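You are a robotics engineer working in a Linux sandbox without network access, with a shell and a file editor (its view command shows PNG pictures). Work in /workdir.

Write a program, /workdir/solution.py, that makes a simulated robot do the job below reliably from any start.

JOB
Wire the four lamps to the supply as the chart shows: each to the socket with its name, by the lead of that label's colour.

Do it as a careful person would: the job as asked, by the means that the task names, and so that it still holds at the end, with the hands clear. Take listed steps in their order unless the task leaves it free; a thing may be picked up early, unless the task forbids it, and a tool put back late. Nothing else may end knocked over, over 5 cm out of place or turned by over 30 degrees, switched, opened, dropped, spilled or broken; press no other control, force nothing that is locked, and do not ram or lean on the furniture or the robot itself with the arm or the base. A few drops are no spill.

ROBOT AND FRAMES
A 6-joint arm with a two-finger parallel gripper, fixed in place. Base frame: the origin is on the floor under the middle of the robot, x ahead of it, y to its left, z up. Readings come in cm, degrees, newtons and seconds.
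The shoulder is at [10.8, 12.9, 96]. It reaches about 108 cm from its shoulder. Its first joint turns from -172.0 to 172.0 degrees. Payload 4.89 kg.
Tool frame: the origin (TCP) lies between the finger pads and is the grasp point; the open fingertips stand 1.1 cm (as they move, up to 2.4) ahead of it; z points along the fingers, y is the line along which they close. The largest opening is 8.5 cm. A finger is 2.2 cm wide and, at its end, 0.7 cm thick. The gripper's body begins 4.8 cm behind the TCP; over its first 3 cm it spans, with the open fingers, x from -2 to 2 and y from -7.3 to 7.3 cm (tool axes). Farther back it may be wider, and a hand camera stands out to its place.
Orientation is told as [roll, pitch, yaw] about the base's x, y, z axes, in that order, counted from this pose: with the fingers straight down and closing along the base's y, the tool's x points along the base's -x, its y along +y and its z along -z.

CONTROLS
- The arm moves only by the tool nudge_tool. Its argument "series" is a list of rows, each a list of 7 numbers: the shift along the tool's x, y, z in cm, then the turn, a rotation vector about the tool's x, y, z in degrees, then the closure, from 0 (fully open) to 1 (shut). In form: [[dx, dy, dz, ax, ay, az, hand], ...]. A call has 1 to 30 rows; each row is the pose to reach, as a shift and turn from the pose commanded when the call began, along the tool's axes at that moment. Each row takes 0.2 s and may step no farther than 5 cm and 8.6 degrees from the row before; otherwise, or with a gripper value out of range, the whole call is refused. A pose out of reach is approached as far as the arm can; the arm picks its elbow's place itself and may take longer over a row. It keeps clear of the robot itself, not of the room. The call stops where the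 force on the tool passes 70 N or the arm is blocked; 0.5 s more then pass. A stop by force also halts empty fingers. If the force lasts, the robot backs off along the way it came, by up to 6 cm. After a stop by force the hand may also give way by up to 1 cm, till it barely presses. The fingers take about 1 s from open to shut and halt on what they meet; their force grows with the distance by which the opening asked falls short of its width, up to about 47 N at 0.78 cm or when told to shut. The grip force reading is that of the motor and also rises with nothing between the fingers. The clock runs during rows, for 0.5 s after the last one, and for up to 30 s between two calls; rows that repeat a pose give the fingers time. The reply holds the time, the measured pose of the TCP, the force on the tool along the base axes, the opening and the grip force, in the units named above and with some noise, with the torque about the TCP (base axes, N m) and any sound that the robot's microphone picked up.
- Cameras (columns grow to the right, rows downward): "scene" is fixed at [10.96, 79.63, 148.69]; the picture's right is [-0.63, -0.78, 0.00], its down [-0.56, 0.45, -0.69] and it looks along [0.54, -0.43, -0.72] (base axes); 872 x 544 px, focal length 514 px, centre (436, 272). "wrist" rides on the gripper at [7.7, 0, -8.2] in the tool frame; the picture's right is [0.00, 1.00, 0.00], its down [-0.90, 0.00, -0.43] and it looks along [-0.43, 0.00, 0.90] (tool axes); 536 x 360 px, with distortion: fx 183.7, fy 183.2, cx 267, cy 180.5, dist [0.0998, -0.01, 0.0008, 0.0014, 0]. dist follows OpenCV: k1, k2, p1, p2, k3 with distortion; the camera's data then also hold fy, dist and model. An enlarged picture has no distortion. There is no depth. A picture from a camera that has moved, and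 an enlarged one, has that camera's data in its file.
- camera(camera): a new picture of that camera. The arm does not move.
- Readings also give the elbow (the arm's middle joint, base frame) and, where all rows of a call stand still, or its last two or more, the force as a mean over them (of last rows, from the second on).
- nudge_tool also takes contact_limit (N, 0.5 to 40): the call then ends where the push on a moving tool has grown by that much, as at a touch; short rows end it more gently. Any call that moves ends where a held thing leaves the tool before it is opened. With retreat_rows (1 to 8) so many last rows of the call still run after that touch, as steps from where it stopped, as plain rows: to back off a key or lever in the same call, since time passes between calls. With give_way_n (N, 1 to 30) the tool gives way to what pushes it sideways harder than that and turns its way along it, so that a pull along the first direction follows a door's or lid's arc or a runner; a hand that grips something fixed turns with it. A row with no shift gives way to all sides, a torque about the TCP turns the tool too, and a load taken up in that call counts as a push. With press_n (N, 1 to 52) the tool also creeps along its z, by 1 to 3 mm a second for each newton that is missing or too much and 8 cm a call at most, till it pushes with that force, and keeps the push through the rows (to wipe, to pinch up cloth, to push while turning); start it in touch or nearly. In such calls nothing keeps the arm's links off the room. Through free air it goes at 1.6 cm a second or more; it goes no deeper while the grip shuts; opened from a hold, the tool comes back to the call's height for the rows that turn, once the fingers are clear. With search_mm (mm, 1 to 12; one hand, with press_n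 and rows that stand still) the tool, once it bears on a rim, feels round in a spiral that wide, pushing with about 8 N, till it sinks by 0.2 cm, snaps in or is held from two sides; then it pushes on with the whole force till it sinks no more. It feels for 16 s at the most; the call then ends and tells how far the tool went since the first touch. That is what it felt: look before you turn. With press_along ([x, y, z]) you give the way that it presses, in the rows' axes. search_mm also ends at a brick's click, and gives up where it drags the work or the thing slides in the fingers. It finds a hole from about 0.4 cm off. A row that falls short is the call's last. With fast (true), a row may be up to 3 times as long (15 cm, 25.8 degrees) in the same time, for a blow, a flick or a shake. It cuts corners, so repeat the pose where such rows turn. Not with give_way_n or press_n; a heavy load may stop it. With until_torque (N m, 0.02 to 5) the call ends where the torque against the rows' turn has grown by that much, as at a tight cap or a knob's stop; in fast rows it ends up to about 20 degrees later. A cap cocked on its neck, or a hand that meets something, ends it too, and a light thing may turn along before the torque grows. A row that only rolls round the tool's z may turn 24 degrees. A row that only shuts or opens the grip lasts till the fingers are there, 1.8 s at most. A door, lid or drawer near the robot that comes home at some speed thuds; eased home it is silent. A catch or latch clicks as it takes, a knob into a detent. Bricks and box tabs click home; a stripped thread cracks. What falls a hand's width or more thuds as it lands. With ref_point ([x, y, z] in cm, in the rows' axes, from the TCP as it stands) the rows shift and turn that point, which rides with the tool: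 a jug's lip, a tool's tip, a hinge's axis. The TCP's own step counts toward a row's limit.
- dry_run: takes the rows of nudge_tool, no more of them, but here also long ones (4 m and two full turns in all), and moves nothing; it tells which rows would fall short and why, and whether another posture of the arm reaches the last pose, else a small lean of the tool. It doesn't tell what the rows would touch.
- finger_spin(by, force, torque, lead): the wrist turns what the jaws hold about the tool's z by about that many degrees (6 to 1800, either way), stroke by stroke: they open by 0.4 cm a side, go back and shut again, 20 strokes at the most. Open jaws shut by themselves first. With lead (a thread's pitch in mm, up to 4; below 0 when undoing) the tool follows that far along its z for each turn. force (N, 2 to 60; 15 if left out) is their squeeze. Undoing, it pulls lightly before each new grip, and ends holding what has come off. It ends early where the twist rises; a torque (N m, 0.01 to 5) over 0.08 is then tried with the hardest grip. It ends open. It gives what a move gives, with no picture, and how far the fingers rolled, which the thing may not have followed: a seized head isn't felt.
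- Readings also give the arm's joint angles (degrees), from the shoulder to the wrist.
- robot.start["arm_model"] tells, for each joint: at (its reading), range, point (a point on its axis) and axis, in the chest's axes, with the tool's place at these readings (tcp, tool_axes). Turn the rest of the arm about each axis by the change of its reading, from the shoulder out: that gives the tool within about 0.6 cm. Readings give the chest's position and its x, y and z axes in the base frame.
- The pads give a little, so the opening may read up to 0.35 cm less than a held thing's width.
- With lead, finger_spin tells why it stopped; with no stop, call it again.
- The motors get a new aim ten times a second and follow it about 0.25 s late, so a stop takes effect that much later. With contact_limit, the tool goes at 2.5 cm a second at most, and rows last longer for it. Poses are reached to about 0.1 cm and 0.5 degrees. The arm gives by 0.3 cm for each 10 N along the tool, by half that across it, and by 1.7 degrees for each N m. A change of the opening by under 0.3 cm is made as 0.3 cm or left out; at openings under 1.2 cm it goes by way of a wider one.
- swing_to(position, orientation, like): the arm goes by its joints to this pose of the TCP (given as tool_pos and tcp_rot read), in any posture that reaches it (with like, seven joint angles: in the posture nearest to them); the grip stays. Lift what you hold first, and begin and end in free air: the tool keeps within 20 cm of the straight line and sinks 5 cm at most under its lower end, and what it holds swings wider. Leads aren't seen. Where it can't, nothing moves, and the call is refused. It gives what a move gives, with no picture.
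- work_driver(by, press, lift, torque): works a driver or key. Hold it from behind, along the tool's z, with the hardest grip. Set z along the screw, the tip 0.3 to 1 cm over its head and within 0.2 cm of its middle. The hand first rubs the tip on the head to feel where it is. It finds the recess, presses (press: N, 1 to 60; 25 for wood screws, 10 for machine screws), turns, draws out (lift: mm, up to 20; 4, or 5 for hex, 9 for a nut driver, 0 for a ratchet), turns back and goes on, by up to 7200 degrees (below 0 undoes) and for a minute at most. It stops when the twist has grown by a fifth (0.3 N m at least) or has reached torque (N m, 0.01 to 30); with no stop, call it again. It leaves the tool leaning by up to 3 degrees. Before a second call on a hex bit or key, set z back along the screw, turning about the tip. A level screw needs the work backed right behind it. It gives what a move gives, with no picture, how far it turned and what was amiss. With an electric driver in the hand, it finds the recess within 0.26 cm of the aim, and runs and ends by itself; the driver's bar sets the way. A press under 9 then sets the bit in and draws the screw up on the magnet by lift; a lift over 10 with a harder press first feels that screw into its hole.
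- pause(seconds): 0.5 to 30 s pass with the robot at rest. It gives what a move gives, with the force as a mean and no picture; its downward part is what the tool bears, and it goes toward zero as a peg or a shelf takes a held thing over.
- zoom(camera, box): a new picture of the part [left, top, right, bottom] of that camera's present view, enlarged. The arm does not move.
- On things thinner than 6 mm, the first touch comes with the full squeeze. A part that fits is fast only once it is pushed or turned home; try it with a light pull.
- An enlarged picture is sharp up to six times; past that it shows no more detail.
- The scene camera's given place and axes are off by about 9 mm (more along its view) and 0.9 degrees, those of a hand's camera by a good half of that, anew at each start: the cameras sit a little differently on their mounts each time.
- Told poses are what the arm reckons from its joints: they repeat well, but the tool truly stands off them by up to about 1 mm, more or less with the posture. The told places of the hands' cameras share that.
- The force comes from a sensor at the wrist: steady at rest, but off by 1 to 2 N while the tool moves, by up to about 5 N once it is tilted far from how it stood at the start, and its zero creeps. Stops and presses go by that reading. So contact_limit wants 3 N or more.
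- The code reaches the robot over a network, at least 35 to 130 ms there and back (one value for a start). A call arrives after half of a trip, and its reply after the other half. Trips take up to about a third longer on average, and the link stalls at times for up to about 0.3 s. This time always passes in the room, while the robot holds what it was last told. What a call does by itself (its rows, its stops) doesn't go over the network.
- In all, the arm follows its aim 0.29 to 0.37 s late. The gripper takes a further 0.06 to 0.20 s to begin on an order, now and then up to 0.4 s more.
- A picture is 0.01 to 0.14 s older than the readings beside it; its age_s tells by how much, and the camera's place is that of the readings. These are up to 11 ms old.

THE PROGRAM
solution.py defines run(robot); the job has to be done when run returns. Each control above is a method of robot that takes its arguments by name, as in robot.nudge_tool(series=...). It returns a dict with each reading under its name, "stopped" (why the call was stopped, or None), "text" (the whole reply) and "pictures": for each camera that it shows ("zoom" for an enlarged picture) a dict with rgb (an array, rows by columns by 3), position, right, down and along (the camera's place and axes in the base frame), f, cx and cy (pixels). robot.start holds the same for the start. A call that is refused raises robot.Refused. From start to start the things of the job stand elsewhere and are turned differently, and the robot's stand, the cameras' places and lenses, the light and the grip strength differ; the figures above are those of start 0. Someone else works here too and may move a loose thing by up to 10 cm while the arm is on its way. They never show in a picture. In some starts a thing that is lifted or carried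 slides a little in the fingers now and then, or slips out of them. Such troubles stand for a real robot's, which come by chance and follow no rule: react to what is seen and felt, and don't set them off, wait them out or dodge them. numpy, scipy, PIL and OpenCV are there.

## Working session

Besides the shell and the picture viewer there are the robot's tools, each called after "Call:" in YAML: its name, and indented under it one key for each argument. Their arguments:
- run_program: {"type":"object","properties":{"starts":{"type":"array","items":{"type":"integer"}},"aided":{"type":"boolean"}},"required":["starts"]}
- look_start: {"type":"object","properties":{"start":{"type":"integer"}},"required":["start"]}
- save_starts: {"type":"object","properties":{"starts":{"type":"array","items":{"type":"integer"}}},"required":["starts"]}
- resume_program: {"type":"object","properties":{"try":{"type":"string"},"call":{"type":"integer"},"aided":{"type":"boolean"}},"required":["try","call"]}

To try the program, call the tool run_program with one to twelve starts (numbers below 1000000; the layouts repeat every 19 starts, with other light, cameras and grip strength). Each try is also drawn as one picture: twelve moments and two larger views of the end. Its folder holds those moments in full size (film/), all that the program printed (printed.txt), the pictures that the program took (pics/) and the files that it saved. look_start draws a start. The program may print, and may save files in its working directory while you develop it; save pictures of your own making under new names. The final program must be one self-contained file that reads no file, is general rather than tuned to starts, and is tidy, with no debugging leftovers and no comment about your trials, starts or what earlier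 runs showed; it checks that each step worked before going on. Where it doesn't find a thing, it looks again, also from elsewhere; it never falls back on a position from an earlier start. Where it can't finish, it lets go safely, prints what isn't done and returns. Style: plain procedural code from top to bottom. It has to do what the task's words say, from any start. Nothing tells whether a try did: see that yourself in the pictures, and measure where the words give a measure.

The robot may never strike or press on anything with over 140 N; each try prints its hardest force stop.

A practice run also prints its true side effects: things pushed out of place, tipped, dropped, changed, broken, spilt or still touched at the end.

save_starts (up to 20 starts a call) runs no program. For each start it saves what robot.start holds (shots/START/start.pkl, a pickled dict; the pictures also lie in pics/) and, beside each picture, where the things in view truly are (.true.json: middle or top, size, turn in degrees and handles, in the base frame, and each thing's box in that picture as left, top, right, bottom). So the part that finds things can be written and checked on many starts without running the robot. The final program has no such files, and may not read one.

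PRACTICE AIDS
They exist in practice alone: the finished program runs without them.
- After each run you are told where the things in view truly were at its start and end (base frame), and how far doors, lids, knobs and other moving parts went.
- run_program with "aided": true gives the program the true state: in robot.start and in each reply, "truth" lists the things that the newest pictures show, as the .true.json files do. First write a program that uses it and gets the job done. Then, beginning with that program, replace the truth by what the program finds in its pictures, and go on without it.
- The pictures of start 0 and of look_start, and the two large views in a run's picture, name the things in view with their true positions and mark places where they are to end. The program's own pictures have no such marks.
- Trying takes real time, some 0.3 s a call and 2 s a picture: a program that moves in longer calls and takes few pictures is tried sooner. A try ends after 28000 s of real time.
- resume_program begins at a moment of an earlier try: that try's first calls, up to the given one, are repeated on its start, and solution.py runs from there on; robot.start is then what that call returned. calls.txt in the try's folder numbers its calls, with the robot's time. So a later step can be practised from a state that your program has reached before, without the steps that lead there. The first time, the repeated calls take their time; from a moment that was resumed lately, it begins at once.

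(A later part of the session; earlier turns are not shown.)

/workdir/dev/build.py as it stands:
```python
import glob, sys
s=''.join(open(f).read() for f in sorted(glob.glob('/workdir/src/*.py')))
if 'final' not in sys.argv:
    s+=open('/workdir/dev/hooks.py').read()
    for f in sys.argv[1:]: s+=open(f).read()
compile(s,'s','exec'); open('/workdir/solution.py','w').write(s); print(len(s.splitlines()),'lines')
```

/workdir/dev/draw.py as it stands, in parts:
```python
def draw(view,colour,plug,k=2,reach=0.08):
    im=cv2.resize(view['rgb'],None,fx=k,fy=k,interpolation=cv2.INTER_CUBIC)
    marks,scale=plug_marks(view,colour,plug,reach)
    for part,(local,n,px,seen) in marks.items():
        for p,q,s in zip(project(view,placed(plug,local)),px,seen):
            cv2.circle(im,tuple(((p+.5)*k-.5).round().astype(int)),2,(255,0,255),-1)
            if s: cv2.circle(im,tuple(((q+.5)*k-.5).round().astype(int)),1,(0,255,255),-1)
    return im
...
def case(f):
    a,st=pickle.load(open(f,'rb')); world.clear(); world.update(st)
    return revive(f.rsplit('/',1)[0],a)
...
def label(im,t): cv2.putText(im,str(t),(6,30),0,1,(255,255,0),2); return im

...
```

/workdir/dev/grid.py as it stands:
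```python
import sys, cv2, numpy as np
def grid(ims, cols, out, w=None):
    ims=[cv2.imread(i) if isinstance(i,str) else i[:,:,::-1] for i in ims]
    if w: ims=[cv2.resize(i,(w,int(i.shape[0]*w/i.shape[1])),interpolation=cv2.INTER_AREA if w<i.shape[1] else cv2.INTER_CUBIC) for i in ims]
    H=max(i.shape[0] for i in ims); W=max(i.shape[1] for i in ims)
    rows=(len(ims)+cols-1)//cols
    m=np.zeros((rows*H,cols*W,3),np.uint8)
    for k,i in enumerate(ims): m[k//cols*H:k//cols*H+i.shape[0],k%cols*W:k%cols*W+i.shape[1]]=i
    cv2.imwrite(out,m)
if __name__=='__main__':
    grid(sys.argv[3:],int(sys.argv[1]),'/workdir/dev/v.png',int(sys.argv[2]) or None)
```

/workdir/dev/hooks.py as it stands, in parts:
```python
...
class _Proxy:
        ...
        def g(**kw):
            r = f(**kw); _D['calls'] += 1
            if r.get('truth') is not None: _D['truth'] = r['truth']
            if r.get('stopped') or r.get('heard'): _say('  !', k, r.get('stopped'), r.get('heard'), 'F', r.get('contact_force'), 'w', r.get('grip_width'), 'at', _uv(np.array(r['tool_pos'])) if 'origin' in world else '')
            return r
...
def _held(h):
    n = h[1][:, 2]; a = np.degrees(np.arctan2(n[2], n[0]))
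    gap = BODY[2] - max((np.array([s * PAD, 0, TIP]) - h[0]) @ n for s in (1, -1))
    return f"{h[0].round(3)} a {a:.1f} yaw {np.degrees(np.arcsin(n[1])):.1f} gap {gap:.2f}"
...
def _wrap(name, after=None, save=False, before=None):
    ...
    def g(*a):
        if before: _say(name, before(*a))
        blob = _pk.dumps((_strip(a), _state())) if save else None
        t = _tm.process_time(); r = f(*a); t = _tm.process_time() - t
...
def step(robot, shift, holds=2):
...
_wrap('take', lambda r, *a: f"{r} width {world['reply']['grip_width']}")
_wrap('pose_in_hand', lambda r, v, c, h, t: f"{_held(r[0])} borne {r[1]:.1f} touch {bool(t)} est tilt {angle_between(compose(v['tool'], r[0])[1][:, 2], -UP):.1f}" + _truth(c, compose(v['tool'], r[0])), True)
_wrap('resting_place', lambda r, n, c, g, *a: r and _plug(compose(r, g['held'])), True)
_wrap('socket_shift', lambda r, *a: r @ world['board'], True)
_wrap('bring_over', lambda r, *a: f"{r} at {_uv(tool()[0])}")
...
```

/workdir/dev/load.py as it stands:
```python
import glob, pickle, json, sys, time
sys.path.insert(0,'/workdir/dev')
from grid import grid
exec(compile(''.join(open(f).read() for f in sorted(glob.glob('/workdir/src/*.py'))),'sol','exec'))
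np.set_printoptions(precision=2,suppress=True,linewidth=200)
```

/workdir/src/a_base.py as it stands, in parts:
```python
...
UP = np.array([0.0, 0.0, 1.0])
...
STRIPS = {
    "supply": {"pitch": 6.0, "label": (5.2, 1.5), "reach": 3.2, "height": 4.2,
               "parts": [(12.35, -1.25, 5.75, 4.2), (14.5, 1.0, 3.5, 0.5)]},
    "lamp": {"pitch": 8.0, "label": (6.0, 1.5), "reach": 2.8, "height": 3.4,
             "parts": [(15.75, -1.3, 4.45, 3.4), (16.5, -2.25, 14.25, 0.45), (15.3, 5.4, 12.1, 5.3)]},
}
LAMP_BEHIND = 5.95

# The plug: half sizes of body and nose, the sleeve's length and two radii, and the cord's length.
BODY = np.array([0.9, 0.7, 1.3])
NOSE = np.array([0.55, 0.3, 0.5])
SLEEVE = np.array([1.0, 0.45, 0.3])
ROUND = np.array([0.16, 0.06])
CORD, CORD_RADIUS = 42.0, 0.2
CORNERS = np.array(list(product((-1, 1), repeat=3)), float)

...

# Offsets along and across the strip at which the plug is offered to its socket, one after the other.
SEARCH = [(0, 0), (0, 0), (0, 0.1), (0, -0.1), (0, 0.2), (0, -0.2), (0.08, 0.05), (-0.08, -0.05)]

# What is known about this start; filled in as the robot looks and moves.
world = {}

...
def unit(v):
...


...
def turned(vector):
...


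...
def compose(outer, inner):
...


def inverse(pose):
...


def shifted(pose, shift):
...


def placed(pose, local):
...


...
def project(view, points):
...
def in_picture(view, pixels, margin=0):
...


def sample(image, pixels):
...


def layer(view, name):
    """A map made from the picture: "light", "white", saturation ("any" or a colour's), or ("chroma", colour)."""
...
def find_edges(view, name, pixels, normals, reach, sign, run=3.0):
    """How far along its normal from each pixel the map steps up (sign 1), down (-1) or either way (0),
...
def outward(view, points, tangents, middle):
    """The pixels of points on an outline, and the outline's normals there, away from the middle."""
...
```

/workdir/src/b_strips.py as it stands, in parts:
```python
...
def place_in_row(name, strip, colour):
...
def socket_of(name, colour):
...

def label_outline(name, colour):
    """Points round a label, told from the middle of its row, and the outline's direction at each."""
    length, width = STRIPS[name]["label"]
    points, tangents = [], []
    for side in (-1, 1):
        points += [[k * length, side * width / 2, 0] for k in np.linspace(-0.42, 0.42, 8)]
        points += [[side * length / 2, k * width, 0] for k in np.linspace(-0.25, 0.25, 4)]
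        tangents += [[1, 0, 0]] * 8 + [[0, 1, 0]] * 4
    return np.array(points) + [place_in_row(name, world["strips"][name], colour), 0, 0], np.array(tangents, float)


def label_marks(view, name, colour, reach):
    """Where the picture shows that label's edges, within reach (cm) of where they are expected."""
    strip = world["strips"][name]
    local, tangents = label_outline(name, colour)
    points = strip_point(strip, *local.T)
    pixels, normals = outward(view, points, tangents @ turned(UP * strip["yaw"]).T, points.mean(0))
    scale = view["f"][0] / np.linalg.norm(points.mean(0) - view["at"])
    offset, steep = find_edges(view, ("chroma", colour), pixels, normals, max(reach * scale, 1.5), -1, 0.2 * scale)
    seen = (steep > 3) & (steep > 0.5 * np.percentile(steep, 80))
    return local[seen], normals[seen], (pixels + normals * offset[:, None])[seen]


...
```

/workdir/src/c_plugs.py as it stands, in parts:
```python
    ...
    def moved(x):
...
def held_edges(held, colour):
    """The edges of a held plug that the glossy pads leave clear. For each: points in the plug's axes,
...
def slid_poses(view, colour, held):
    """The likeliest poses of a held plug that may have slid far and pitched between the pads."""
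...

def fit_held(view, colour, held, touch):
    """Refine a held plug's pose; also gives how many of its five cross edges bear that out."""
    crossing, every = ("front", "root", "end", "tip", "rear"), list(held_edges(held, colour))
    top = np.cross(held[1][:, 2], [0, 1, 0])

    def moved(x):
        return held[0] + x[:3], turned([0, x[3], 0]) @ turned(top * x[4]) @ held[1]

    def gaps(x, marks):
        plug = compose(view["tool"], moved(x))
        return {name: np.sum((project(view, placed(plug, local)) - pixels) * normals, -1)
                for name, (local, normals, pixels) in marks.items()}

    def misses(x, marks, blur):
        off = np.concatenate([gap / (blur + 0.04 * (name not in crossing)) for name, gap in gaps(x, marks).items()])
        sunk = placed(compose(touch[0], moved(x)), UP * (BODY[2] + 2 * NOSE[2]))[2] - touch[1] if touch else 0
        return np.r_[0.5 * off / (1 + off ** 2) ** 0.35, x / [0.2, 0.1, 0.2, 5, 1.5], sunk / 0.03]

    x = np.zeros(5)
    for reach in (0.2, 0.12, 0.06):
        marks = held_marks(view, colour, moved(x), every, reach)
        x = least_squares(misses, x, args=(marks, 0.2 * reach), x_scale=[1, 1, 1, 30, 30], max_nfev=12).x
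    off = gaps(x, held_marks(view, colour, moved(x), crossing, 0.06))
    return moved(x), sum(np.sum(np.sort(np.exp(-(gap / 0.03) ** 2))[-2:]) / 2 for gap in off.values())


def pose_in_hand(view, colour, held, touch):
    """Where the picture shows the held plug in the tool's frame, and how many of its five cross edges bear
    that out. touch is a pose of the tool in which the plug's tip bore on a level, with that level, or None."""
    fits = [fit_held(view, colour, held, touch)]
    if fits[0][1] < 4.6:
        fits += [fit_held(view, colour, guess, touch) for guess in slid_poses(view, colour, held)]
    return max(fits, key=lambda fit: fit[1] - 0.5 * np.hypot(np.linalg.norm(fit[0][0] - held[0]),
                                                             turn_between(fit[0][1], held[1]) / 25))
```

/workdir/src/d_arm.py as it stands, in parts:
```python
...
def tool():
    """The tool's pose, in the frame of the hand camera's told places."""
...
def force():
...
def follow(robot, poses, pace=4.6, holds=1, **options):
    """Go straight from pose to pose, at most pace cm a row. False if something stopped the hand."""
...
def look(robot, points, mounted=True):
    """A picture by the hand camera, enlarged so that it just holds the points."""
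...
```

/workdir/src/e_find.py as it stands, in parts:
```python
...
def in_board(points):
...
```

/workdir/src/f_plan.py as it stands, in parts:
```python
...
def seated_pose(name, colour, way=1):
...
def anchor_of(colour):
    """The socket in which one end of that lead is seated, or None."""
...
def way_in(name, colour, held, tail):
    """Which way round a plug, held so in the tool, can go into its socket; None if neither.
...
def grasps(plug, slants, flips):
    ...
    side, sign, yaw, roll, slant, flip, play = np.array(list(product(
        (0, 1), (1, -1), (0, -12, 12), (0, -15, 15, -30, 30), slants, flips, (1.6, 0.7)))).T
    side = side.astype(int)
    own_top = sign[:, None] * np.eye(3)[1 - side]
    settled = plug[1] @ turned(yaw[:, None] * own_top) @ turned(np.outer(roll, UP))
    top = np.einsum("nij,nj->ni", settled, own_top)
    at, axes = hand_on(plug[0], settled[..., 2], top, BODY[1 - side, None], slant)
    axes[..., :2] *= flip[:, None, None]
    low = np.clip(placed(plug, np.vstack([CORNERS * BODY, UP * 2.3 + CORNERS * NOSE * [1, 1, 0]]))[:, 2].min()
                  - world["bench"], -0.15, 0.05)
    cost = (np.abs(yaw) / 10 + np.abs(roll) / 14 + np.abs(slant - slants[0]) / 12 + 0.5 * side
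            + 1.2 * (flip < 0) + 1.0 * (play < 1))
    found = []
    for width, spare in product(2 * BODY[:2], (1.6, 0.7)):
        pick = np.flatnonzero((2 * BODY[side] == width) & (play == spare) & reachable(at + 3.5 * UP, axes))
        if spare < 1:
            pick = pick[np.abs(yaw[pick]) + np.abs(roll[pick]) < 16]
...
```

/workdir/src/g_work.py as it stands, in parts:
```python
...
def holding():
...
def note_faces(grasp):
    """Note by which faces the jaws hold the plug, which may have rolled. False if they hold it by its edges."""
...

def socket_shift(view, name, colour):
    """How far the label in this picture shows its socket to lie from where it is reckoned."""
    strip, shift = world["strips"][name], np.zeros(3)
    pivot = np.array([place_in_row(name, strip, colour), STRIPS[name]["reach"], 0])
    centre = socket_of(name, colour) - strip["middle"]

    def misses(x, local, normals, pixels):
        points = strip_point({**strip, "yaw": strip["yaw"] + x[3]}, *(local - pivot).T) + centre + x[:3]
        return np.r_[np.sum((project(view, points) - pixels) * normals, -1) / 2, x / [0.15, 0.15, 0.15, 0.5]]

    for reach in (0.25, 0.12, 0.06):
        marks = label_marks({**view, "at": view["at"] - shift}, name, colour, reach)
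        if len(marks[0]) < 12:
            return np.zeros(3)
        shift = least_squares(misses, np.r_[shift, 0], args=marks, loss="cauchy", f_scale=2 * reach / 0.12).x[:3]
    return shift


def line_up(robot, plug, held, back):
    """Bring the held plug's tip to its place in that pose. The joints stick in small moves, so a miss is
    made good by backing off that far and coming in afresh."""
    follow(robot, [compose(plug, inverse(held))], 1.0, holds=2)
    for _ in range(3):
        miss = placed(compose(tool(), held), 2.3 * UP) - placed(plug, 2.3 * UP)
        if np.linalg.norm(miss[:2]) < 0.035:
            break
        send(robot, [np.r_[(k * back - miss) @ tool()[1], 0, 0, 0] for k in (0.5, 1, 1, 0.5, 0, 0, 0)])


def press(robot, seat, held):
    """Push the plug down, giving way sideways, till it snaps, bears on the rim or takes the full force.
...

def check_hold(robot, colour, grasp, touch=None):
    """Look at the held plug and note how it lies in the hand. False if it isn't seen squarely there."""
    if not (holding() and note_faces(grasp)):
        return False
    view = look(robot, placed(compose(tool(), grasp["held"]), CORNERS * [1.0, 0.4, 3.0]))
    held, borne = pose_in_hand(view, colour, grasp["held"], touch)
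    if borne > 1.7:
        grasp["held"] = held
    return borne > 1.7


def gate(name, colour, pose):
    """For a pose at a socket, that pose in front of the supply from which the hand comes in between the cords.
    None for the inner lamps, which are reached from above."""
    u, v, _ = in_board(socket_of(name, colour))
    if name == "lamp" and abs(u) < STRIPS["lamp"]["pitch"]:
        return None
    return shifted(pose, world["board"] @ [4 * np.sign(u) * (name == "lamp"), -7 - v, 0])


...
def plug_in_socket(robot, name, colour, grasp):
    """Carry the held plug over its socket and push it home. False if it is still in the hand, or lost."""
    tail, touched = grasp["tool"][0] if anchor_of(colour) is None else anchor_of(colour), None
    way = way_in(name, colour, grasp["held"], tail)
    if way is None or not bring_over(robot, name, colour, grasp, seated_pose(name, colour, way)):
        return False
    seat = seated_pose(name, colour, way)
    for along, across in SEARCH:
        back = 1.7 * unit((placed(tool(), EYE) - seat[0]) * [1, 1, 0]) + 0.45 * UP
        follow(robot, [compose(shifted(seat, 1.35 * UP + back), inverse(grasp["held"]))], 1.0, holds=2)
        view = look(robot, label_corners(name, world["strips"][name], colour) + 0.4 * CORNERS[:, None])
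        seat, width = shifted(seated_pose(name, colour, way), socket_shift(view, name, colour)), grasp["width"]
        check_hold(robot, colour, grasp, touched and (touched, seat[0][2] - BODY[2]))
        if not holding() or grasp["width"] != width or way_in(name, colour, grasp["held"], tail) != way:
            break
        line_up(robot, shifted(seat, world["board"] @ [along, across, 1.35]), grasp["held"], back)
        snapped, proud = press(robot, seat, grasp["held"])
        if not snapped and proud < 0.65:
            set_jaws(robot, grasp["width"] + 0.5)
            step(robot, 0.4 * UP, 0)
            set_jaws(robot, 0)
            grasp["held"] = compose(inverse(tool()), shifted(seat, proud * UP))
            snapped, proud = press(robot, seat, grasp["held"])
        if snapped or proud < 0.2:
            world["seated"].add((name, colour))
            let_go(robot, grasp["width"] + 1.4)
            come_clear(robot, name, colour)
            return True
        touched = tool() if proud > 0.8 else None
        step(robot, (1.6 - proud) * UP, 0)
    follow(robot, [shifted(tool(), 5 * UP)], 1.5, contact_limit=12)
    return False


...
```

View /workdir/dev/v.png

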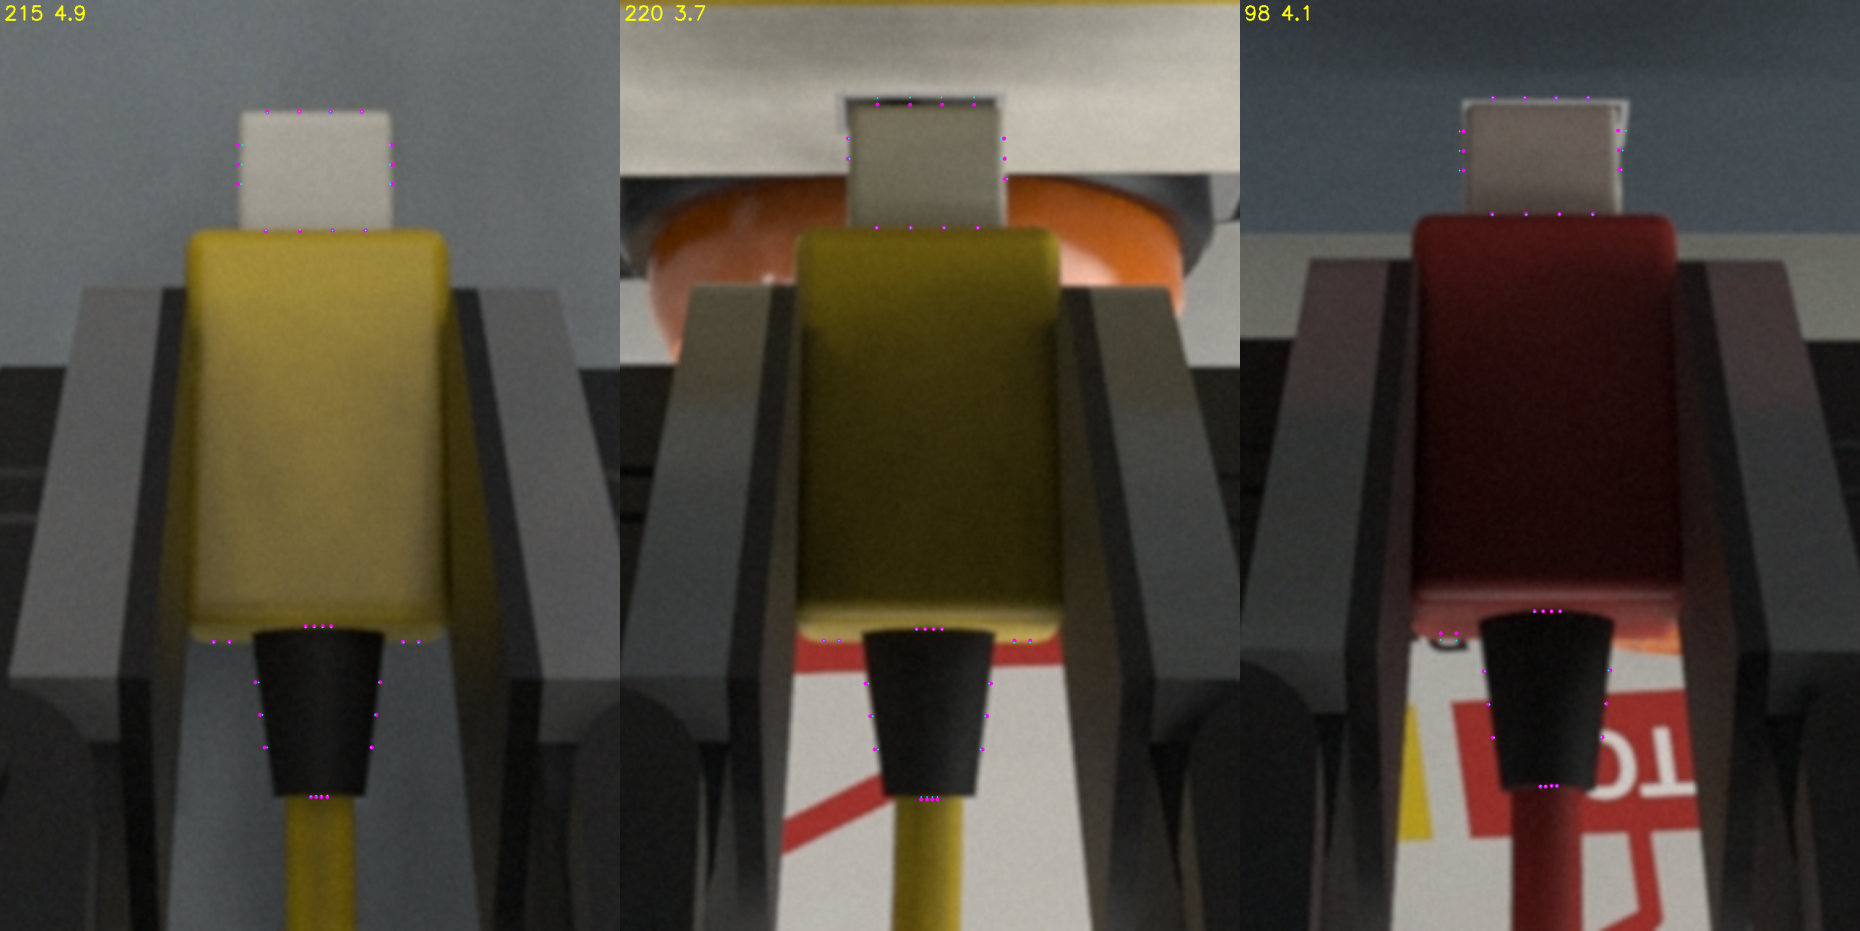

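```bash
cd /workdir && cat > dev/sub.py <<'E'
def sub(path, old, new):
    s=open(path).read()
    assert s.count(old)==1, (path, old, s.count(old))
    open(path,'w').write(s.replace(old,new))
def cut(path, first, before, new):
    s=open(path).read(); i=s.index(first); j=s.index(before,i+1) if before else len(s)
    open(path,'w').write(s[:i]+new+s[j:])
A,B,C,D,E,F,G=('/workdir/src/%s.py'%n for n in ('a_base','b_strips','c_plugs','d_arm','e_find','f_plan','g_work'))
H='/workdir/dev/hooks.py'
E
cat > /tmp/p4.py <<'EOF'
exec(open('/workdir/dev/sub.py').read())
sub(A,'LAMP_BEHIND = 5.95\n','LAMP_BEHIND, HOLE = 5.95, (1.2, 0.7)\n')
cut(A,'# Offsets along and across','\n# What is known','''# Offsets along and across the camera's view at which the plug is offered to its socket, one after the other.
SEARCH = [(0, 0), (0, 0), (0.08, 0), (-0.08, 0), (0, 0.06), (0, -0.06), (0.16, 0), (-0.16, 0)]
''')
cut(B,'\ndef label_outline','def label_marks','''def rectangle(length, width):
    """Points round a level rectangle, told from its middle, and the outline's direction at each."""
    points, tangents = [], []
    for side in (-1, 1):
        points += [[k * length, side * width / 2, 0] for k in np.linspace(-0.42, 0.42, 8)]
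        points += [[side * length / 2, k * width, 0] for k in np.linspace(-0.25, 0.25, 4)]
        tangents += [[1, 0, 0]] * 8 + [[0, 1, 0]] * 4
    return np.array(points), np.array(tangents, float)


def socket_seen(view, name, colour):
    """Where on the strip's top the picture shows that socket's dark hole; where it is reckoned, if it doesn't."""
    local, tangents = (part @ turned(UP * world["strips"][name]["yaw"]).T for part in rectangle(*HOLE))
    reckoned = socket_of(name, colour)
    scale, light = view["f"][0] / np.linalg.norm(reckoned - view["at"]), layer(view, "light")
    places = reckoned + np.array(list(product(np.arange(-0.4, 0.41, 0.04), np.arange(-0.4, 0.41, 0.04), [0])))
    inner, outer = (sample(light, project(view, places[:, None] + size * local)) for size in (0.8, 1.15))
    middle = places[np.argmax(np.mean((outer - inner) / (outer + inner + 10), 1))]
    for _ in range(2):
        pixels, normals = outward(view, middle + local, tangents, middle)
        offset, steep = find_edges(view, "light", pixels, normals, 0.04 * scale, 1, 0.04 * scale)
        seen, pixels = steep > 3, pixels + normals * offset[:, None]
        if seen.mean() < 0.6:
            return reckoned
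        middle = np.r_[least_squares(
            lambda x: np.sum((project(view, np.r_[x, reckoned[2]] + local) - pixels) * normals, -1)[seen],
            middle[:2], loss="soft_l1").x, reckoned[2]]
    return middle


''')
sub(B,'''    local, tangents = label_outline(name, colour)
''','''    local, tangents = rectangle(*STRIPS[name]["label"])
    local[:, 0] += place_in_row(name, strip, colour)
''')
sub(C,'def fit_held(view, colour, held, touch):','def fit_held(view, colour, held):')
sub(C,'''        sunk = placed(compose(touch[0], moved(x)), UP * (BODY[2] + 2 * NOSE[2]))[2] - touch[1] if touch else 0
''','')
sub(C,', sunk / 0.03]',']')
cut(C,'def pose_in_hand(','    return max(fits, key=lambda fit: fit[1] - 0.5','''def pose_in_hand(view, colour, held):
    """Where the picture shows the held plug in the tool's frame, and how many of its cross edges bear that out."""
    fits = [fit_held(view, colour, held)]
    if fits[0][1] < 4.6:
        fits += [fit_held(view, colour, guess) for guess in slid_poses(view, colour, held)]
''')
cut(G,'def socket_shift(','def line_up(','')
cut(G,'def check_hold(','def gate(','''def check_hold(robot, colour, grasp):
    """Look at the held plug and note how it lies in the hand. Gives the picture, or None if it isn't seen there."""
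    if not (holding() and note_faces(grasp)):
        return None
    view = look(robot, placed(compose(tool(), grasp["held"]), CORNERS * [1.0, 0.4, 3.0]))
    held, borne = pose_in_hand(view, colour, grasp["held"])
    if borne < 1.7:
        return None
    grasp["held"] = held
    return view


def take_aim(robot, name, colour, grasp, seat, aside):
    """Set the plug's tip down beside its socket. One picture then shows both on the same level, which tells how
    far off the tip is. Corrects the hold, and gives the seat as seen."""
    follow(robot, [compose(shifted(seat, aside + 1.3 * UP), inverse(grasp["held"]))], 1.0)
    step(robot, np.zeros(3), 1)
    rest, aim = force(), tool()[0]
    for drop in (0.4, 0.13, 0.13, 0.13):
        step(robot, -drop * UP)
        aim, touching = aim - drop * UP, force()[2] - rest[2] > 2.5
        if touching:
            break
    view = check_hold(robot, colour, grasp)
    if view:
        plug = compose(view["tool"], grasp["held"])
        edge = placed(plug, held_edges(grasp["held"], colour)["tip"][0].mean(0) + ROUND[1] * UP)
        sunk, sight = seat[0][2] - BODY[2] - placed(plug, PLUG_TIP)[2], edge - view["at"]
        if touching and abs(sunk) < 0.25:
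            grasp["held"] = compose(inverse(view["tool"]), shifted(plug, sight * sunk / sight[2]))
        seat = socket_seen(view, name, colour) + BODY[2] * UP, seat[1]
    step(robot, (tool()[0][2] - aim[2] + 0.5) * UP, 0)
    return seat


''')
cut(G,'''    seat = seated_pose(name, colour, way)
    for along, across in SEARCH:''','''        snapped, proud = press(robot, seat, grasp["held"])
        if not snapped''','''    seat, width, side = seated_pose(name, colour, way), grasp["width"], unit(tool()[1][:, 1] * [1, 1, 0])
    side = side * np.sign(side @ world["board"] @ [0.5 * np.sign(in_board(seat[0])[0]), -1, 0])
    aside = (width / 2 + 0.65) * side
    for along, across in SEARCH:
        follow(robot, [compose(shifted(seat, aside + 1.9 * UP), inverse(grasp["held"]))], 1.0, holds=2)
        check_hold(robot, colour, grasp)
        if not holding() or grasp["width"] != width or way_in(name, colour, grasp["held"], tail) != way:
            break
        seat = take_aim(robot, name, colour, grasp, seat, aside)
        offered = shifted(seat, along * np.cross(side, UP) + across * side + 1.35 * UP)
        line_up(robot, offered, grasp["held"], aside + 0.3 * UP)
''')
sub(G,'''        touched = tool() if proud > 0.8 else None
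''','')
sub(G,'''    tail, touched = grasp["tool"][0] if anchor_of(colour) is None else anchor_of(colour), None
''','''    tail = grasp["tool"][0] if anchor_of(colour) is None else anchor_of(colour)
''')
sub(G,'placed(compose(tool(), held), 2.3 * UP) - placed(plug, 2.3 * UP)','placed(compose(tool(), held), PLUG_TIP) - placed(plug, PLUG_TIP)')
sub(A,'ROUND = np.array([0.16, 0.06])\n','ROUND = np.array([0.16, 0.06])\nPLUG_TIP = UP * (BODY[2] + 2 * NOSE[2])\n')
sub(F,'UP * 2.3 + CORNERS','PLUG_TIP + CORNERS')
sub(H,'''lambda r, v, c, h, t: f"{_held(r[0])} borne {r[1]:.1f} touch {bool(t)} est''','''lambda r, v, c, h: f"{_held(r[0])} borne {r[1]:.1f} est''')
sub(H,"""_wrap('socket_shift', lambda r, *a: r @ world['board'], True)""","""_wrap('socket_seen', lambda r, v, n, c: (r - socket_of(n, c)) @ world['board'], True)
_wrap('take_aim', lambda r, _, n, c, g, *a: _held(g['held']) + f" tip {(placed(g['held'], PLUG_TIP)).round(3)}")""")
EOF
python3 /tmp/p4.py && python3 dev/build.py && cat > /tmp/t.py <<'E'
exec(open('/workdir/dev/load.py').read()); exec(open('dev/draw.py').read())
ims=[]
for run,n,name,col in (('015_start3',184,'supply','red'),('015_start3',391,'lamp','yellow'),('015_start3',31,'lamp','green'),('015_start3',98,'supply','yellow'),('015_start3',132,'supply','blue'),('013_start4',33,'supply','yellow')):
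    v=case(f'runs/{run}/d{n:04d}_pose_in_hand.pkl')[0]
    m=socket_seen(v,name,col); print(n,(m-socket_of(name,col))@world['board'])
    k=8; c=project(v,m); 
    if not in_picture(v,c): continue
    M=np.array([[k,0,300-k*c[0]],[0,k,200-k*c[1]]]); im=cv2.warpAffine(v['rgb'],M,(600,400),flags=cv2.INTER_CUBIC)
    for p in project(v,m+rectangle(*HOLE)[0]@world['board'].T): cv2.circle(im,tuple((M@np.r_[p,1]).round().astype(int)),2,(255,0,255),-1)
    ims.append(label(im,n))
grid(ims,3,'dev/v.png',600)
E
python3 /tmp/t.py
```

```text
1450 lines
184 [0. 0. 0.]
391 [0. 0. 0.]
31 [0. 0. 0.]
98 [0. 0. 0.]
132 [0. 0. 0.]
33 [0. 0. 0.]Traceback (most recent call last):
  File "/tmp/t.py", line 11, in <module>
    grid(ims,3,'dev/v.png',600)
    ~~~~^^^^^^^^^^^^^^^^^^^^^^^
  File "/workdir/dev/grid.py", line 5, in grid
    H=max(i.shape[0] for i in ims); W=max(i.shape[1] for i in ims)
ValueError: max() iterable argument is empty
```

View /workdir/dev/v.png

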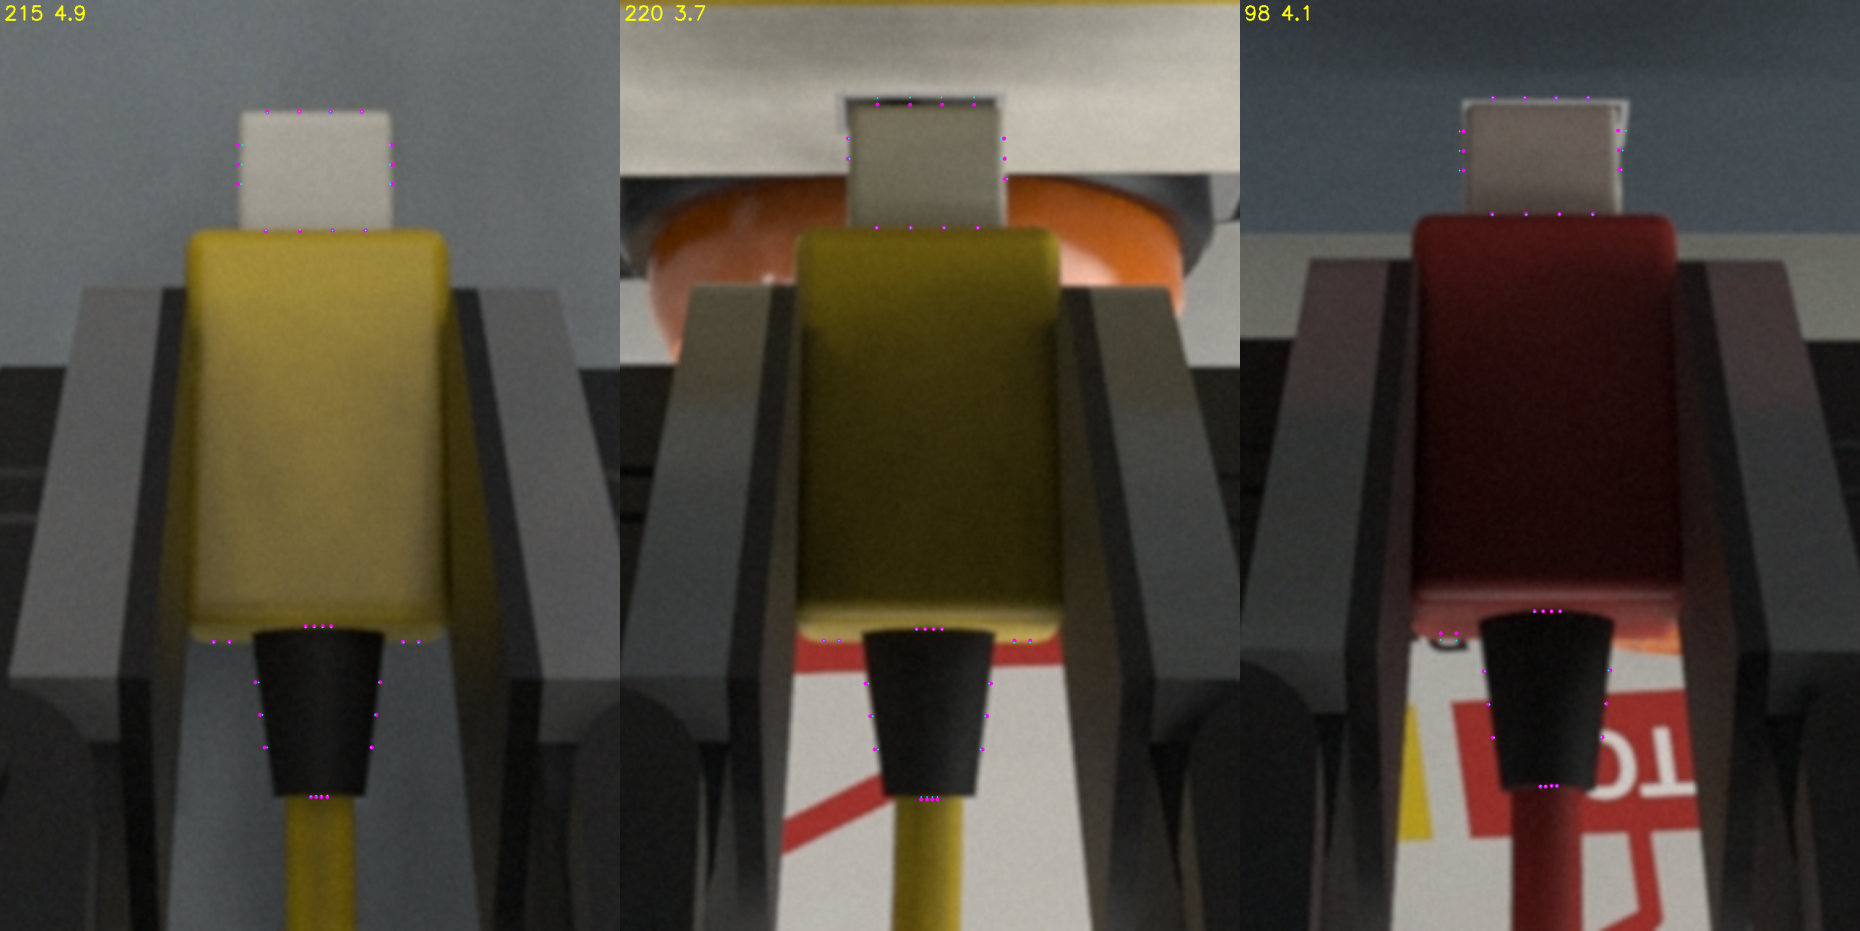

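```bash
cd /workdir && cat > dev/one.py <<'E'

_open = open_sockets
def open_sockets(): return [s for s in _open() if s in (('lamp','red'),('lamp','green'),('supply','green'))]
E
python3 dev/build.py dev/one.py
```

```text
1453 lines
```

Call:
run_program:
  starts: [5]
  aided: true

```text
start 5: the program ran to its end; ended at 337 s after 185 calls; force stops 0; side effects: none; picture: runs/016_start5/film.png
truly, at the start (base frame, cm): blue test lead middle [44.8, 73.7, 74.4]; blue plug middle [32.0, 73.7, 74.7], turned -80.0 degrees; blue plug middle [32.8, 69.0, 74.7], turned -80.0 degrees; red test lead middle [49.9, 73.1, 74.3]; red plug middle [38.9, 66.7, 74.8], turned -48.0 degrees; red plug middle [42.0, 62.9, 74.7], turned -53.0 degrees; green test lead middle [83.4, 39.7, 74.5]; green plug middle [71.6, 34.3, 74.7], turned -53.0 degrees; green plug middle [74.3, 30.9, 74.8], turned -59.0 degrees; yellow test lead middle [82.6, 34.3, 74.5]; yellow plug middle [78.9, 22.3, 74.7], turned -6.0 degrees; yellow plug middle [83.7, 21.2, 74.7], turned -6.0 degrees
truly, at the end (base frame, cm): blue test lead middle [44.9, 70.6, 75.2]; blue plug middle [32.0, 73.6, 74.7], turned -96.0 degrees; blue plug middle [32.9, 68.8, 74.7], turned -101.0 degrees; red test lead middle [54.2, 63.8, 78.5]; red plug middle [33.9, 65.1, 74.7], turned -88.0 degrees; red plug middle [65.7, 53.0, 78.7], turned -44.0 degrees; green test lead middle [67.8, 49.1, 81.4]; green plug middle [60.1, 58.7, 78.7], turned -45.0 degrees; green plug middle [60.5, 40.7, 79.5], turned -45.0 degrees; yellow test lead middle [73.3, 42.4, 77.7]; yellow plug middle [74.0, 30.2, 74.8], turned 11.0 degrees; yellow plug middle [76.2, 30.5, 75.1], turned 15.0 degrees
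0.49  0.06  2.23] a 60.4 yaw 0.3 gap 0.34 borne 5.0 est tilt 88.2 | err [-0.13 -0.11  0.06] tilt 89 
[ 158  292.3] bring_over -> True at [ 9.12 -1.55 10.64] 
[ 160  294.1] pose_in_hand -> [-0.53  0.06  2.29] a 55.3 yaw 0.2 gap 0.26 borne 4.6 est tilt 5.2 | err [-0.11 -0.08  0.1 ] tilt 5 (1.7s)
[ 162  298.0]       step [0. 0. 0.] at [10.58 -1.82  8.41] F [ 0.13 -1.    0.63] 1.8
[ 163  299.4]       step [ 0.   0.  -0.4] at [10.6  -1.83  8.08] F [ 0.14 -0.6   3.23] 1.8
[ 164  299.4] pose_in_hand -> [-0.54  0.07  2.31] a 55.0 yaw 0.4 gap 0.26 borne 4.5 est tilt 0.2 | err [-0.21  0.    0.05] tilt 0 (1.8s)
[ 164  299.4] socket_seen -> [-0.04  0.04  0.  ] 
[ 165  302.2]       step [0.   0.   0.53] at [10.57 -1.8   8.42] F [ 0.43 -1.13  0.9 ] 1.8
[ 165  302.2] take_aim -> [-0.49  0.07  2.21] a 55.0 yaw 0.4 gap 0.21 tip [0.83 0.08 4.1 ] (1.9s)
[ 169  310.0] line_up -> err [-0.06  0.    0.08] 0.5 
[ 170  311.1]       step [0. 0. 0.] at [ 8.97 -1.63  8.46] F [ 0.31 -0.78  0.39] 1.8
[ 171  312.4]       step [ 0.    0.   -0.68] at [ 8.99 -1.68  7.89] F [ 0.26 -2.13  3.47] 1.8
[ 172  313.7]       step [-0.   -0.02 -0.3 ] at [ 8.98 -1.69  7.75] F [ 0.2  -1.57  6.7 ] 1.8
[ 173  315.0]       step [-0.   -0.01 -0.3 ] at [ 9.   -1.69  7.61] F [-0.45 -2.43 10.25] 1.8
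[ 174  316.3]       step [-0.01 -0.02 -0.3 ] at [ 9.   -1.69  7.51] F [-0.5  -2.9  13.37] 1.8
[ 175  317.6]       step [-0.01 -0.03 -0.3 ] at [ 8.99 -1.69  7.26] F [-1.13 -2.65 16.96] 1.8
[ 176  317.6]   ! nudge_tool None snap F [-0.3, -1.9, 19.9] w 1.8 at [ 9.04 -1.67  6.98]
[ 176  318.9]       step [-0.02 -0.02 -0.45] at [ 8.99 -1.71  6.99] F [ 0.87 -1.6  19.54] 1.8
[ 177  320.1]       step [0.02 0.   0.83] at [ 9.   -1.66  7.01] F [ 0.5  -0.07  4.1 ] 1.8
[ 177  320.1] press -> True -0.02 
[ 181  335.0] come_clear -> at [  8.98 -10.5   30.06] 
[ 181  335.0] connect -> ======= supply green True (7.4s)
[ 183  336.5]     fit 183 moved [-0.01  0.02  0.05] 0.8deg [0.93 0.33 1.  ]  | err [-0.09 -0.06  0.12] tilt 1
[ 184  336.5]     fit 184 moved [-0.07  0.03  0.04] 0.7deg [0.93 0.33 1.  ]  | err [-0.13 -0.    0.11] tilt 1
[ 185  336.5]     fit 185 moved [-0.08 -0.02  0.07] 0.1deg [1. 0. 1.]  | err [-0.19 -0.19  0.16] tilt 0
[ 185  336.5] inspect -> open [] 
Not done: the red lead is not in its supply socket.
Not done: the yellow lead is not in its supply socket.
Not done: the yellow lead is not in its lamp socket.
Not done: the blue lead is not in its supply socket.
Not done: the blue lead is not in its lamp socket.
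```

```bash
cd /workdir; grep -v "  fit " runs/016_start5/printed.txt | cut -c1-170 | head -150
```

```text
[  11   16.2] calibrate -> 0.29 [-0.5   0.09  0.56 -0.17  0.14 -0.35] [(array([60.83, 53.88, 77.47]), np.float64(-45.12)), (array([51.69, 44.78, 78.3 ]), np.float64(-45.1
[  11   16.2] connect ======= lamp red
[  14   22.4] survey -> [[-19.8, 2.6], [-24.8, 3.2]] 
[  20   29.4] plug_in -> [-19.81   2.58   0.68] head -8 down 0 roll 0 | err [-0.14 -0.14  0.07] tilt 90 (1.7s)
[  20   29.4] choose_grasp -> fit False cost 0.0 w 1.8 open 3.4 held [ 0.16 -0.    2.01] a 10.0 yaw 0.0 gap 0.30 
[  25   38.4] take -> True width 1.8 
[  26   39.7] resting_place -> [-24.    -9.     0.73] head -15 down -0 roll 0 
[  37   60.5] plug_in -> [-24.06  -9.02   0.71] head -14 down 0 roll 0 | err [-0.16 -0.14  0.1 ] tilt 90 (1.7s)
[  37   60.5] choose_grasp -> fit True cost 0.0 w 1.8 open 3.4 held [-0.54  0.    2.22] a 60.0 yaw 0.0 gap 0.30 
[  42   69.8] take -> True width 1.8 
[  44   71.2] pose_in_hand -> [-0.58  0.06  2.21] a 60.5 yaw 0.2 gap 0.28 borne 4.8 est tilt 89.2 | err [-0.09 -0.11  0.15] tilt 90 
[  45   90.7] bring_over -> True at [ 4.07 10.84  9.98] 
[  47   92.4] pose_in_hand -> [-0.61  0.06  2.23] a 58.9 yaw 0.3 gap 0.24 borne 5.0 est tilt 1.7 | err [-0.16 -0.08  0.02] tilt 2 
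[  49   94.9]       step [0. 0. 0.] at [ 5.6  10.85  7.55] F [-0.14 -1.17  0.99] 1.8
[  50   96.2]       step [ 0.   0.  -0.4] at [ 5.63 10.85  7.24] F [-0.17 -0.98  3.64] 1.8
[  51   96.2] pose_in_hand -> [-0.65  0.05  2.26] a 59.4 yaw 0.1 gap 0.26 borne 4.6 est tilt 0.7 | err [-0.1  -0.05  0.08] tilt 0 
[  51   96.2] socket_seen -> [-0.06  0.11  0.  ] 
[  52   97.6]       step [0.   0.   0.63] at [ 5.64 10.82  7.78] F [-0.07 -1.06  0.7 ] 1.8
[  52   97.6] take_aim -> [-0.66  0.05  2.28] a 59.4 yaw 0.1 gap 0.28 tip [0.51 0.06 4.26] 
[  56  105.4] line_up -> err [-0.02  0.01  0.05] 0.5 
[  57  106.5]       step [0. 0. 0.] at [ 3.98 10.88  7.7 ] F [ 0.35 -1.04  0.78] 1.8
[  58  107.8]       step [ 0.    0.   -0.65] at [ 3.99 10.86  7.11] F [ 0.49 -2.6   3.37] 1.8
[  59  109.1]       step [ 0.   -0.02 -0.3 ] at [ 3.98 10.83  6.93] F [ 0.17 -2.1   5.68] 1.8
[  60  110.4]       step [-0.   -0.01 -0.3 ] at [ 3.98 10.83  6.81] F [ 0.18 -2.42  9.06] 1.8
[  61  111.7]       step [-0.   -0.02 -0.3 ] at [ 3.99 10.81  6.55] F [ 0.12 -2.6  11.33] 1.8
[  62  111.7]   ! nudge_tool None snap F [-1.9, -2.1, 10.2] w 1.8 at [ 4.04 10.88  6.25]
[  62  113.0]       step [-0.   -0.02 -0.3 ] at [ 4.03 10.8   6.3 ] F [ 0.06 -2.91 10.89] 1.8
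[  63  114.1]       step [ 0.02 -0.    0.42] at [ 4.03 10.82  6.3 ] F [ 0.   -0.99  4.2 ] 1.8
[  63  114.1] press -> True 0.02 
[  67  126.9] come_clear -> at [ 3.99  9.17 30.04] 
[  67  126.9] connect -> ======= lamp red True (7.9s)
[  67  126.9] connect ======= lamp green
[  70  128.9] survey -> [[21.4, 3.5], [25.9, 3.0]] 
[  76  135.2] plug_in -> [21.35  3.53  0.69] head -8 down 0 roll 1 | err [-0.12  0.01  0.08] tilt 90 (1.7s)
[  76  135.2] choose_grasp -> fit False cost 0.0 w 1.8 open 3.4 held [ 0.15 -0.    2.04] a 10.0 yaw -0.0 gap 0.30 
[  81  144.5] take -> True width 1.8 
[  82  145.8] resting_place -> [19.5  -9.    0.71] head -15 down 0 roll 0 
[  93  167.2] plug_in -> [19.46 -8.93  0.65] head -9 down 0 roll 1 | err [-0.06 -0.    0.05] tilt 90 (1.8s)
[  93  167.2] choose_grasp -> fit True cost 0.0 w 1.8 open 3.4 held [-0.54  0.    2.22] a 60.0 yaw 0.0 gap 0.30 
[  98  177.1] take -> True width 1.8 
[ 100  178.4] pose_in_hand -> [-0.49  0.06  2.18] a 60.6 yaw -0.4 gap 0.30 borne 4.3 est tilt 89.1 | err [-0.1  -0.09  0.11] tilt 90 (1.5s)
[ 101  197.9] bring_over -> True at [-4.04 10.96  9.87] 
[ 103  199.6] pose_in_hand -> [-0.51  0.06  2.2 ] a 59.0 yaw -0.4 gap 0.27 borne 4.7 est tilt 1.5 | err [-0.12 -0.11  0.04] tilt 1 
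[ 105  202.2]       step [0. 0. 0.] at [-5.51 10.91  7.63] F [ 0.21 -0.79  0.61] 1.8
[ 106  203.5]       step [ 0.   0.  -0.4] at [-5.51 10.88  7.27] F [ 0.   -0.91  2.47] 1.8
[ 107  204.8]       step [ 0.    0.   -0.13] at [-5.5  10.87  7.27] F [-0.24 -1.36  5.27] 1.8
[ 108  204.8] pose_in_hand -> [-0.52  0.05  2.21] a 58.3 yaw -0.7 gap 0.26 borne 4.9 est tilt 0.5 | err [-0.18 -0.04  0.06] tilt 0 
[ 108  204.8] socket_seen -> [-0.07  0.05  0.  ] 
[ 109  206.2]       step [0.   0.   0.69] at [-5.51 10.87  7.77] F [ 0.43 -0.99  0.5 ] 1.8
[ 109  206.2] take_aim -> [-0.51  0.05  2.19] a 58.3 yaw -0.7 gap 0.25 tip [0.7  0.03 4.15] 
[ 113  214.0] line_up -> err [-0.04  0.06 -0.05] 0.5 
[ 114  215.1]       step [0. 0. 0.] at [-4.05 11.03  7.58] F [-0.23 -0.86  0.59] 1.8
[ 115  216.4]       step [ 0.    0.   -0.55] at [-4.04 11.05  7.28] F [-0.34 -1.8   4.93] 1.8
[ 116  217.7]       step [-0.   -0.01 -0.3 ] at [-4.04 11.02  7.28] F [-0.56 -3.18 10.32] 1.8
[ 117  218.8]       step [0.   0.   0.52] at [-4.04 11.05  7.29] F [-0.07 -0.64  1.7 ] 1.8
[ 117  218.8] press -> False 1.01 
[ 118  219.7]       step [0.   0.   0.59] at [-4.05 11.02  7.86] F [ 0.   -0.85  0.  ] 1.8
[ 120  221.2] pose_in_hand -> [-0.54  0.06  2.23] a 58.7 yaw -0.5 gap 0.27 borne 5.0 est tilt 0.4 | err [-0.12 -0.03  0.01] tilt 1 
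[ 122  223.7]       step [0. 0. 0.] at [-5.5  10.93  7.61] F [ 0.4  -0.63  0.78] 1.8
[ 123  225.0]       step [ 0.   0.  -0.4] at [-5.53 10.92  7.3 ] F [ 0.36 -0.77  2.56] 1.8
[ 124  226.3]       step [ 0.    0.   -0.13] at [-5.52 10.91  7.3 ] F [ 0.29 -1.07  5.61] 1.8
[ 125  226.3] pose_in_hand -> [-0.52  0.06  2.2 ] a 58.1 yaw -0.5 gap 0.25 borne 4.8 est tilt 0.3 | err [-0.11 -0.04  0.09] tilt 1 (1.8s)
[ 125  226.3] socket_seen -> [-0.04  0.1   0.  ] 
[ 126  229.2]       step [0.   0.   0.73] at [-5.51 10.92  7.79] F [ 0.43 -0.71  0.7 ] 1.8
[ 126  229.2] take_aim -> [-0.54  0.06  2.24] a 58.1 yaw -0.5 gap 0.27 tip [0.68 0.04 4.19] (1.9s)
[ 129  234.9] line_up -> err [0.02 0.01 0.01] 0.5 
[ 130  236.0]       step [0. 0. 0.] at [-3.95 10.98  7.66] F [-0.2  -0.69  0.62] 1.8
[ 131  237.3]       step [ 0.    0.   -0.61] at [-3.97 10.91  7.13] F [-0.33 -3.01  3.18] 1.8
[ 132  238.6]       step [-0.   -0.03 -0.3 ] at [-3.96 10.89  7.02] F [-0.26 -1.63  6.37] 1.8
[ 133  239.9]       step [-0.   -0.01 -0.3 ] at [-3.96 10.88  6.89] F [-0.13 -1.89  8.96] 1.8
[ 134  241.2]       step [ 0.   -0.01 -0.3 ] at [-3.98 10.85  6.8 ] F [-0.26 -2.84 12.63] 1.8
[ 135  242.5]       step [-0.   -0.03 -0.3 ] at [-3.95 10.88  6.54] F [-0.34 -3.25 15.08] 1.8
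[ 136  242.5]   ! nudge_tool None snap F [-2.4, -1.7, 14.1] w 1.8 at [-3.95 10.89  6.25]
[ 136  243.8]       step [-0.   -0.03 -0.3 ] at [-3.96 10.86  6.29] F [-0.37 -2.98 14.3 ] 1.8
[ 137  244.9]       step [-0.   -0.    0.71] at [-3.95 10.9   6.3 ] F [0.14 0.28 1.6 ] 1.8
[ 137  244.9] press -> True 0.01 
[ 141  257.5] come_clear -> at [-3.84  9.14 29.99] 
[ 141  257.5] connect -> ======= lamp green True (11.6s)
[ 141  257.5] connect ======= supply green
[ 144  259.5] survey -> [[25.6, -4.2]] 
[ 150  266.7] plug_in -> [25.63 -4.12  0.67] head 43 down 1 roll 1 | err [-0.1  -0.01  0.07] tilt 89 (1.7s)
[ 150  266.7] choose_grasp -> fit True cost 0.4 w 1.8 open 3.4 held [-0.52  0.    2.21] a 60.0 yaw 0.0 gap 0.30 
[ 155  277.8] take -> True width 1.8 
[ 157  279.1] pose_in_hand -> [-0.49  0.06  2.23] a 60.4 yaw 0.3 gap 0.34 borne 5.0 est tilt 88.2 | err [-0.13 -0.11  0.06] tilt 89 
[ 158  292.3] bring_over -> True at [ 9.12 -1.55 10.64] 
[ 160  294.1] pose_in_hand -> [-0.53  0.06  2.29] a 55.3 yaw 0.2 gap 0.26 borne 4.6 est tilt 5.2 | err [-0.11 -0.08  0.1 ] tilt 5 (1.7s)
[ 162  298.0]       step [0. 0. 0.] at [10.58 -1.82  8.41] F [ 0.13 -1.    0.63] 1.8
[ 163  299.4]       step [ 0.   0.  -0.4] at [10.6  -1.83  8.08] F [ 0.14 -0.6   3.23] 1.8
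[ 164  299.4] pose_in_hand -> [-0.54  0.07  2.31] a 55.0 yaw 0.4 gap 0.26 borne 4.5 est tilt 0.2 | err [-0.21  0.    0.05] tilt 0 (1.8s)
[ 164  299.4] socket_seen -> [-0.04  0.04  0.  ] 
[ 165  302.2]       step [0.   0.   0.53] at [10.57 -1.8   8.42] F [ 0.43 -1.13  0.9 ] 1.8
[ 165  302.2] take_aim -> [-0.49  0.07  2.21] a 55.0 yaw 0.4 gap 0.21 tip [0.83 0.08 4.1 ] (1.9s)
[ 169  310.0] line_up -> err [-0.06  0.    0.08] 0.5 
[ 170  311.1]       step [0. 0. 0.] at [ 8.97 -1.63  8.46] F [ 0.31 -0.78  0.39] 1.8
[ 171  312.4]       step [ 0.    0.   -0.68] at [ 8.99 -1.68  7.89] F [ 0.26 -2.13  3.47] 1.8
[ 172  313.7]       step [-0.   -0.02 -0.3 ] at [ 8.98 -1.69  7.75] F [ 0.2  -1.57  6.7 ] 1.8
[ 173  315.0]       step [-0.   -0.01 -0.3 ] at [ 9.   -1.69  7.61] F [-0.45 -2.43 10.25] 1.8
[ 174  316.3]       step [-0.01 -0.02 -0.3 ] at [ 9.   -1.69  7.51] F [-0.5  -2.9  13.37] 1.8
[ 175  317.6]       step [-0.01 -0.03 -0.3 ] at [ 8.99 -1.69  7.26] F [-1.13 -2.65 16.96] 1.8
[ 176  317.6]   ! nudge_tool None snap F [-0.3, -1.9, 19.9] w 1.8 at [ 9.04 -1.67  6.98]
[ 176  318.9]       step [-0.02 -0.02 -0.45] at [ 8.99 -1.71  6.99] F [ 0.87 -1.6  19.54] 1.8
[ 177  320.1]       step [0.02 0.   0.83] at [ 9.   -1.66  7.01] F [ 0.5  -0.07  4.1 ] 1.8
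[ 177  320.1] press -> True -0.02 
[ 181  335.0] come_clear -> at [  8.98 -10.5   30.06] 
[ 181  335.0] connect -> ======= supply green True (7.4s)
[ 185  336.5] inspect -> open [] 
Not done: the red lead is not in its supply socket.
Not done: the yellow lead is not in its supply socket.
Not done: the yellow lead is not in its lamp socket.
Not done: the blue lead is not in its supply socket.
Not done: the blue lead is not in its lamp socket.
```

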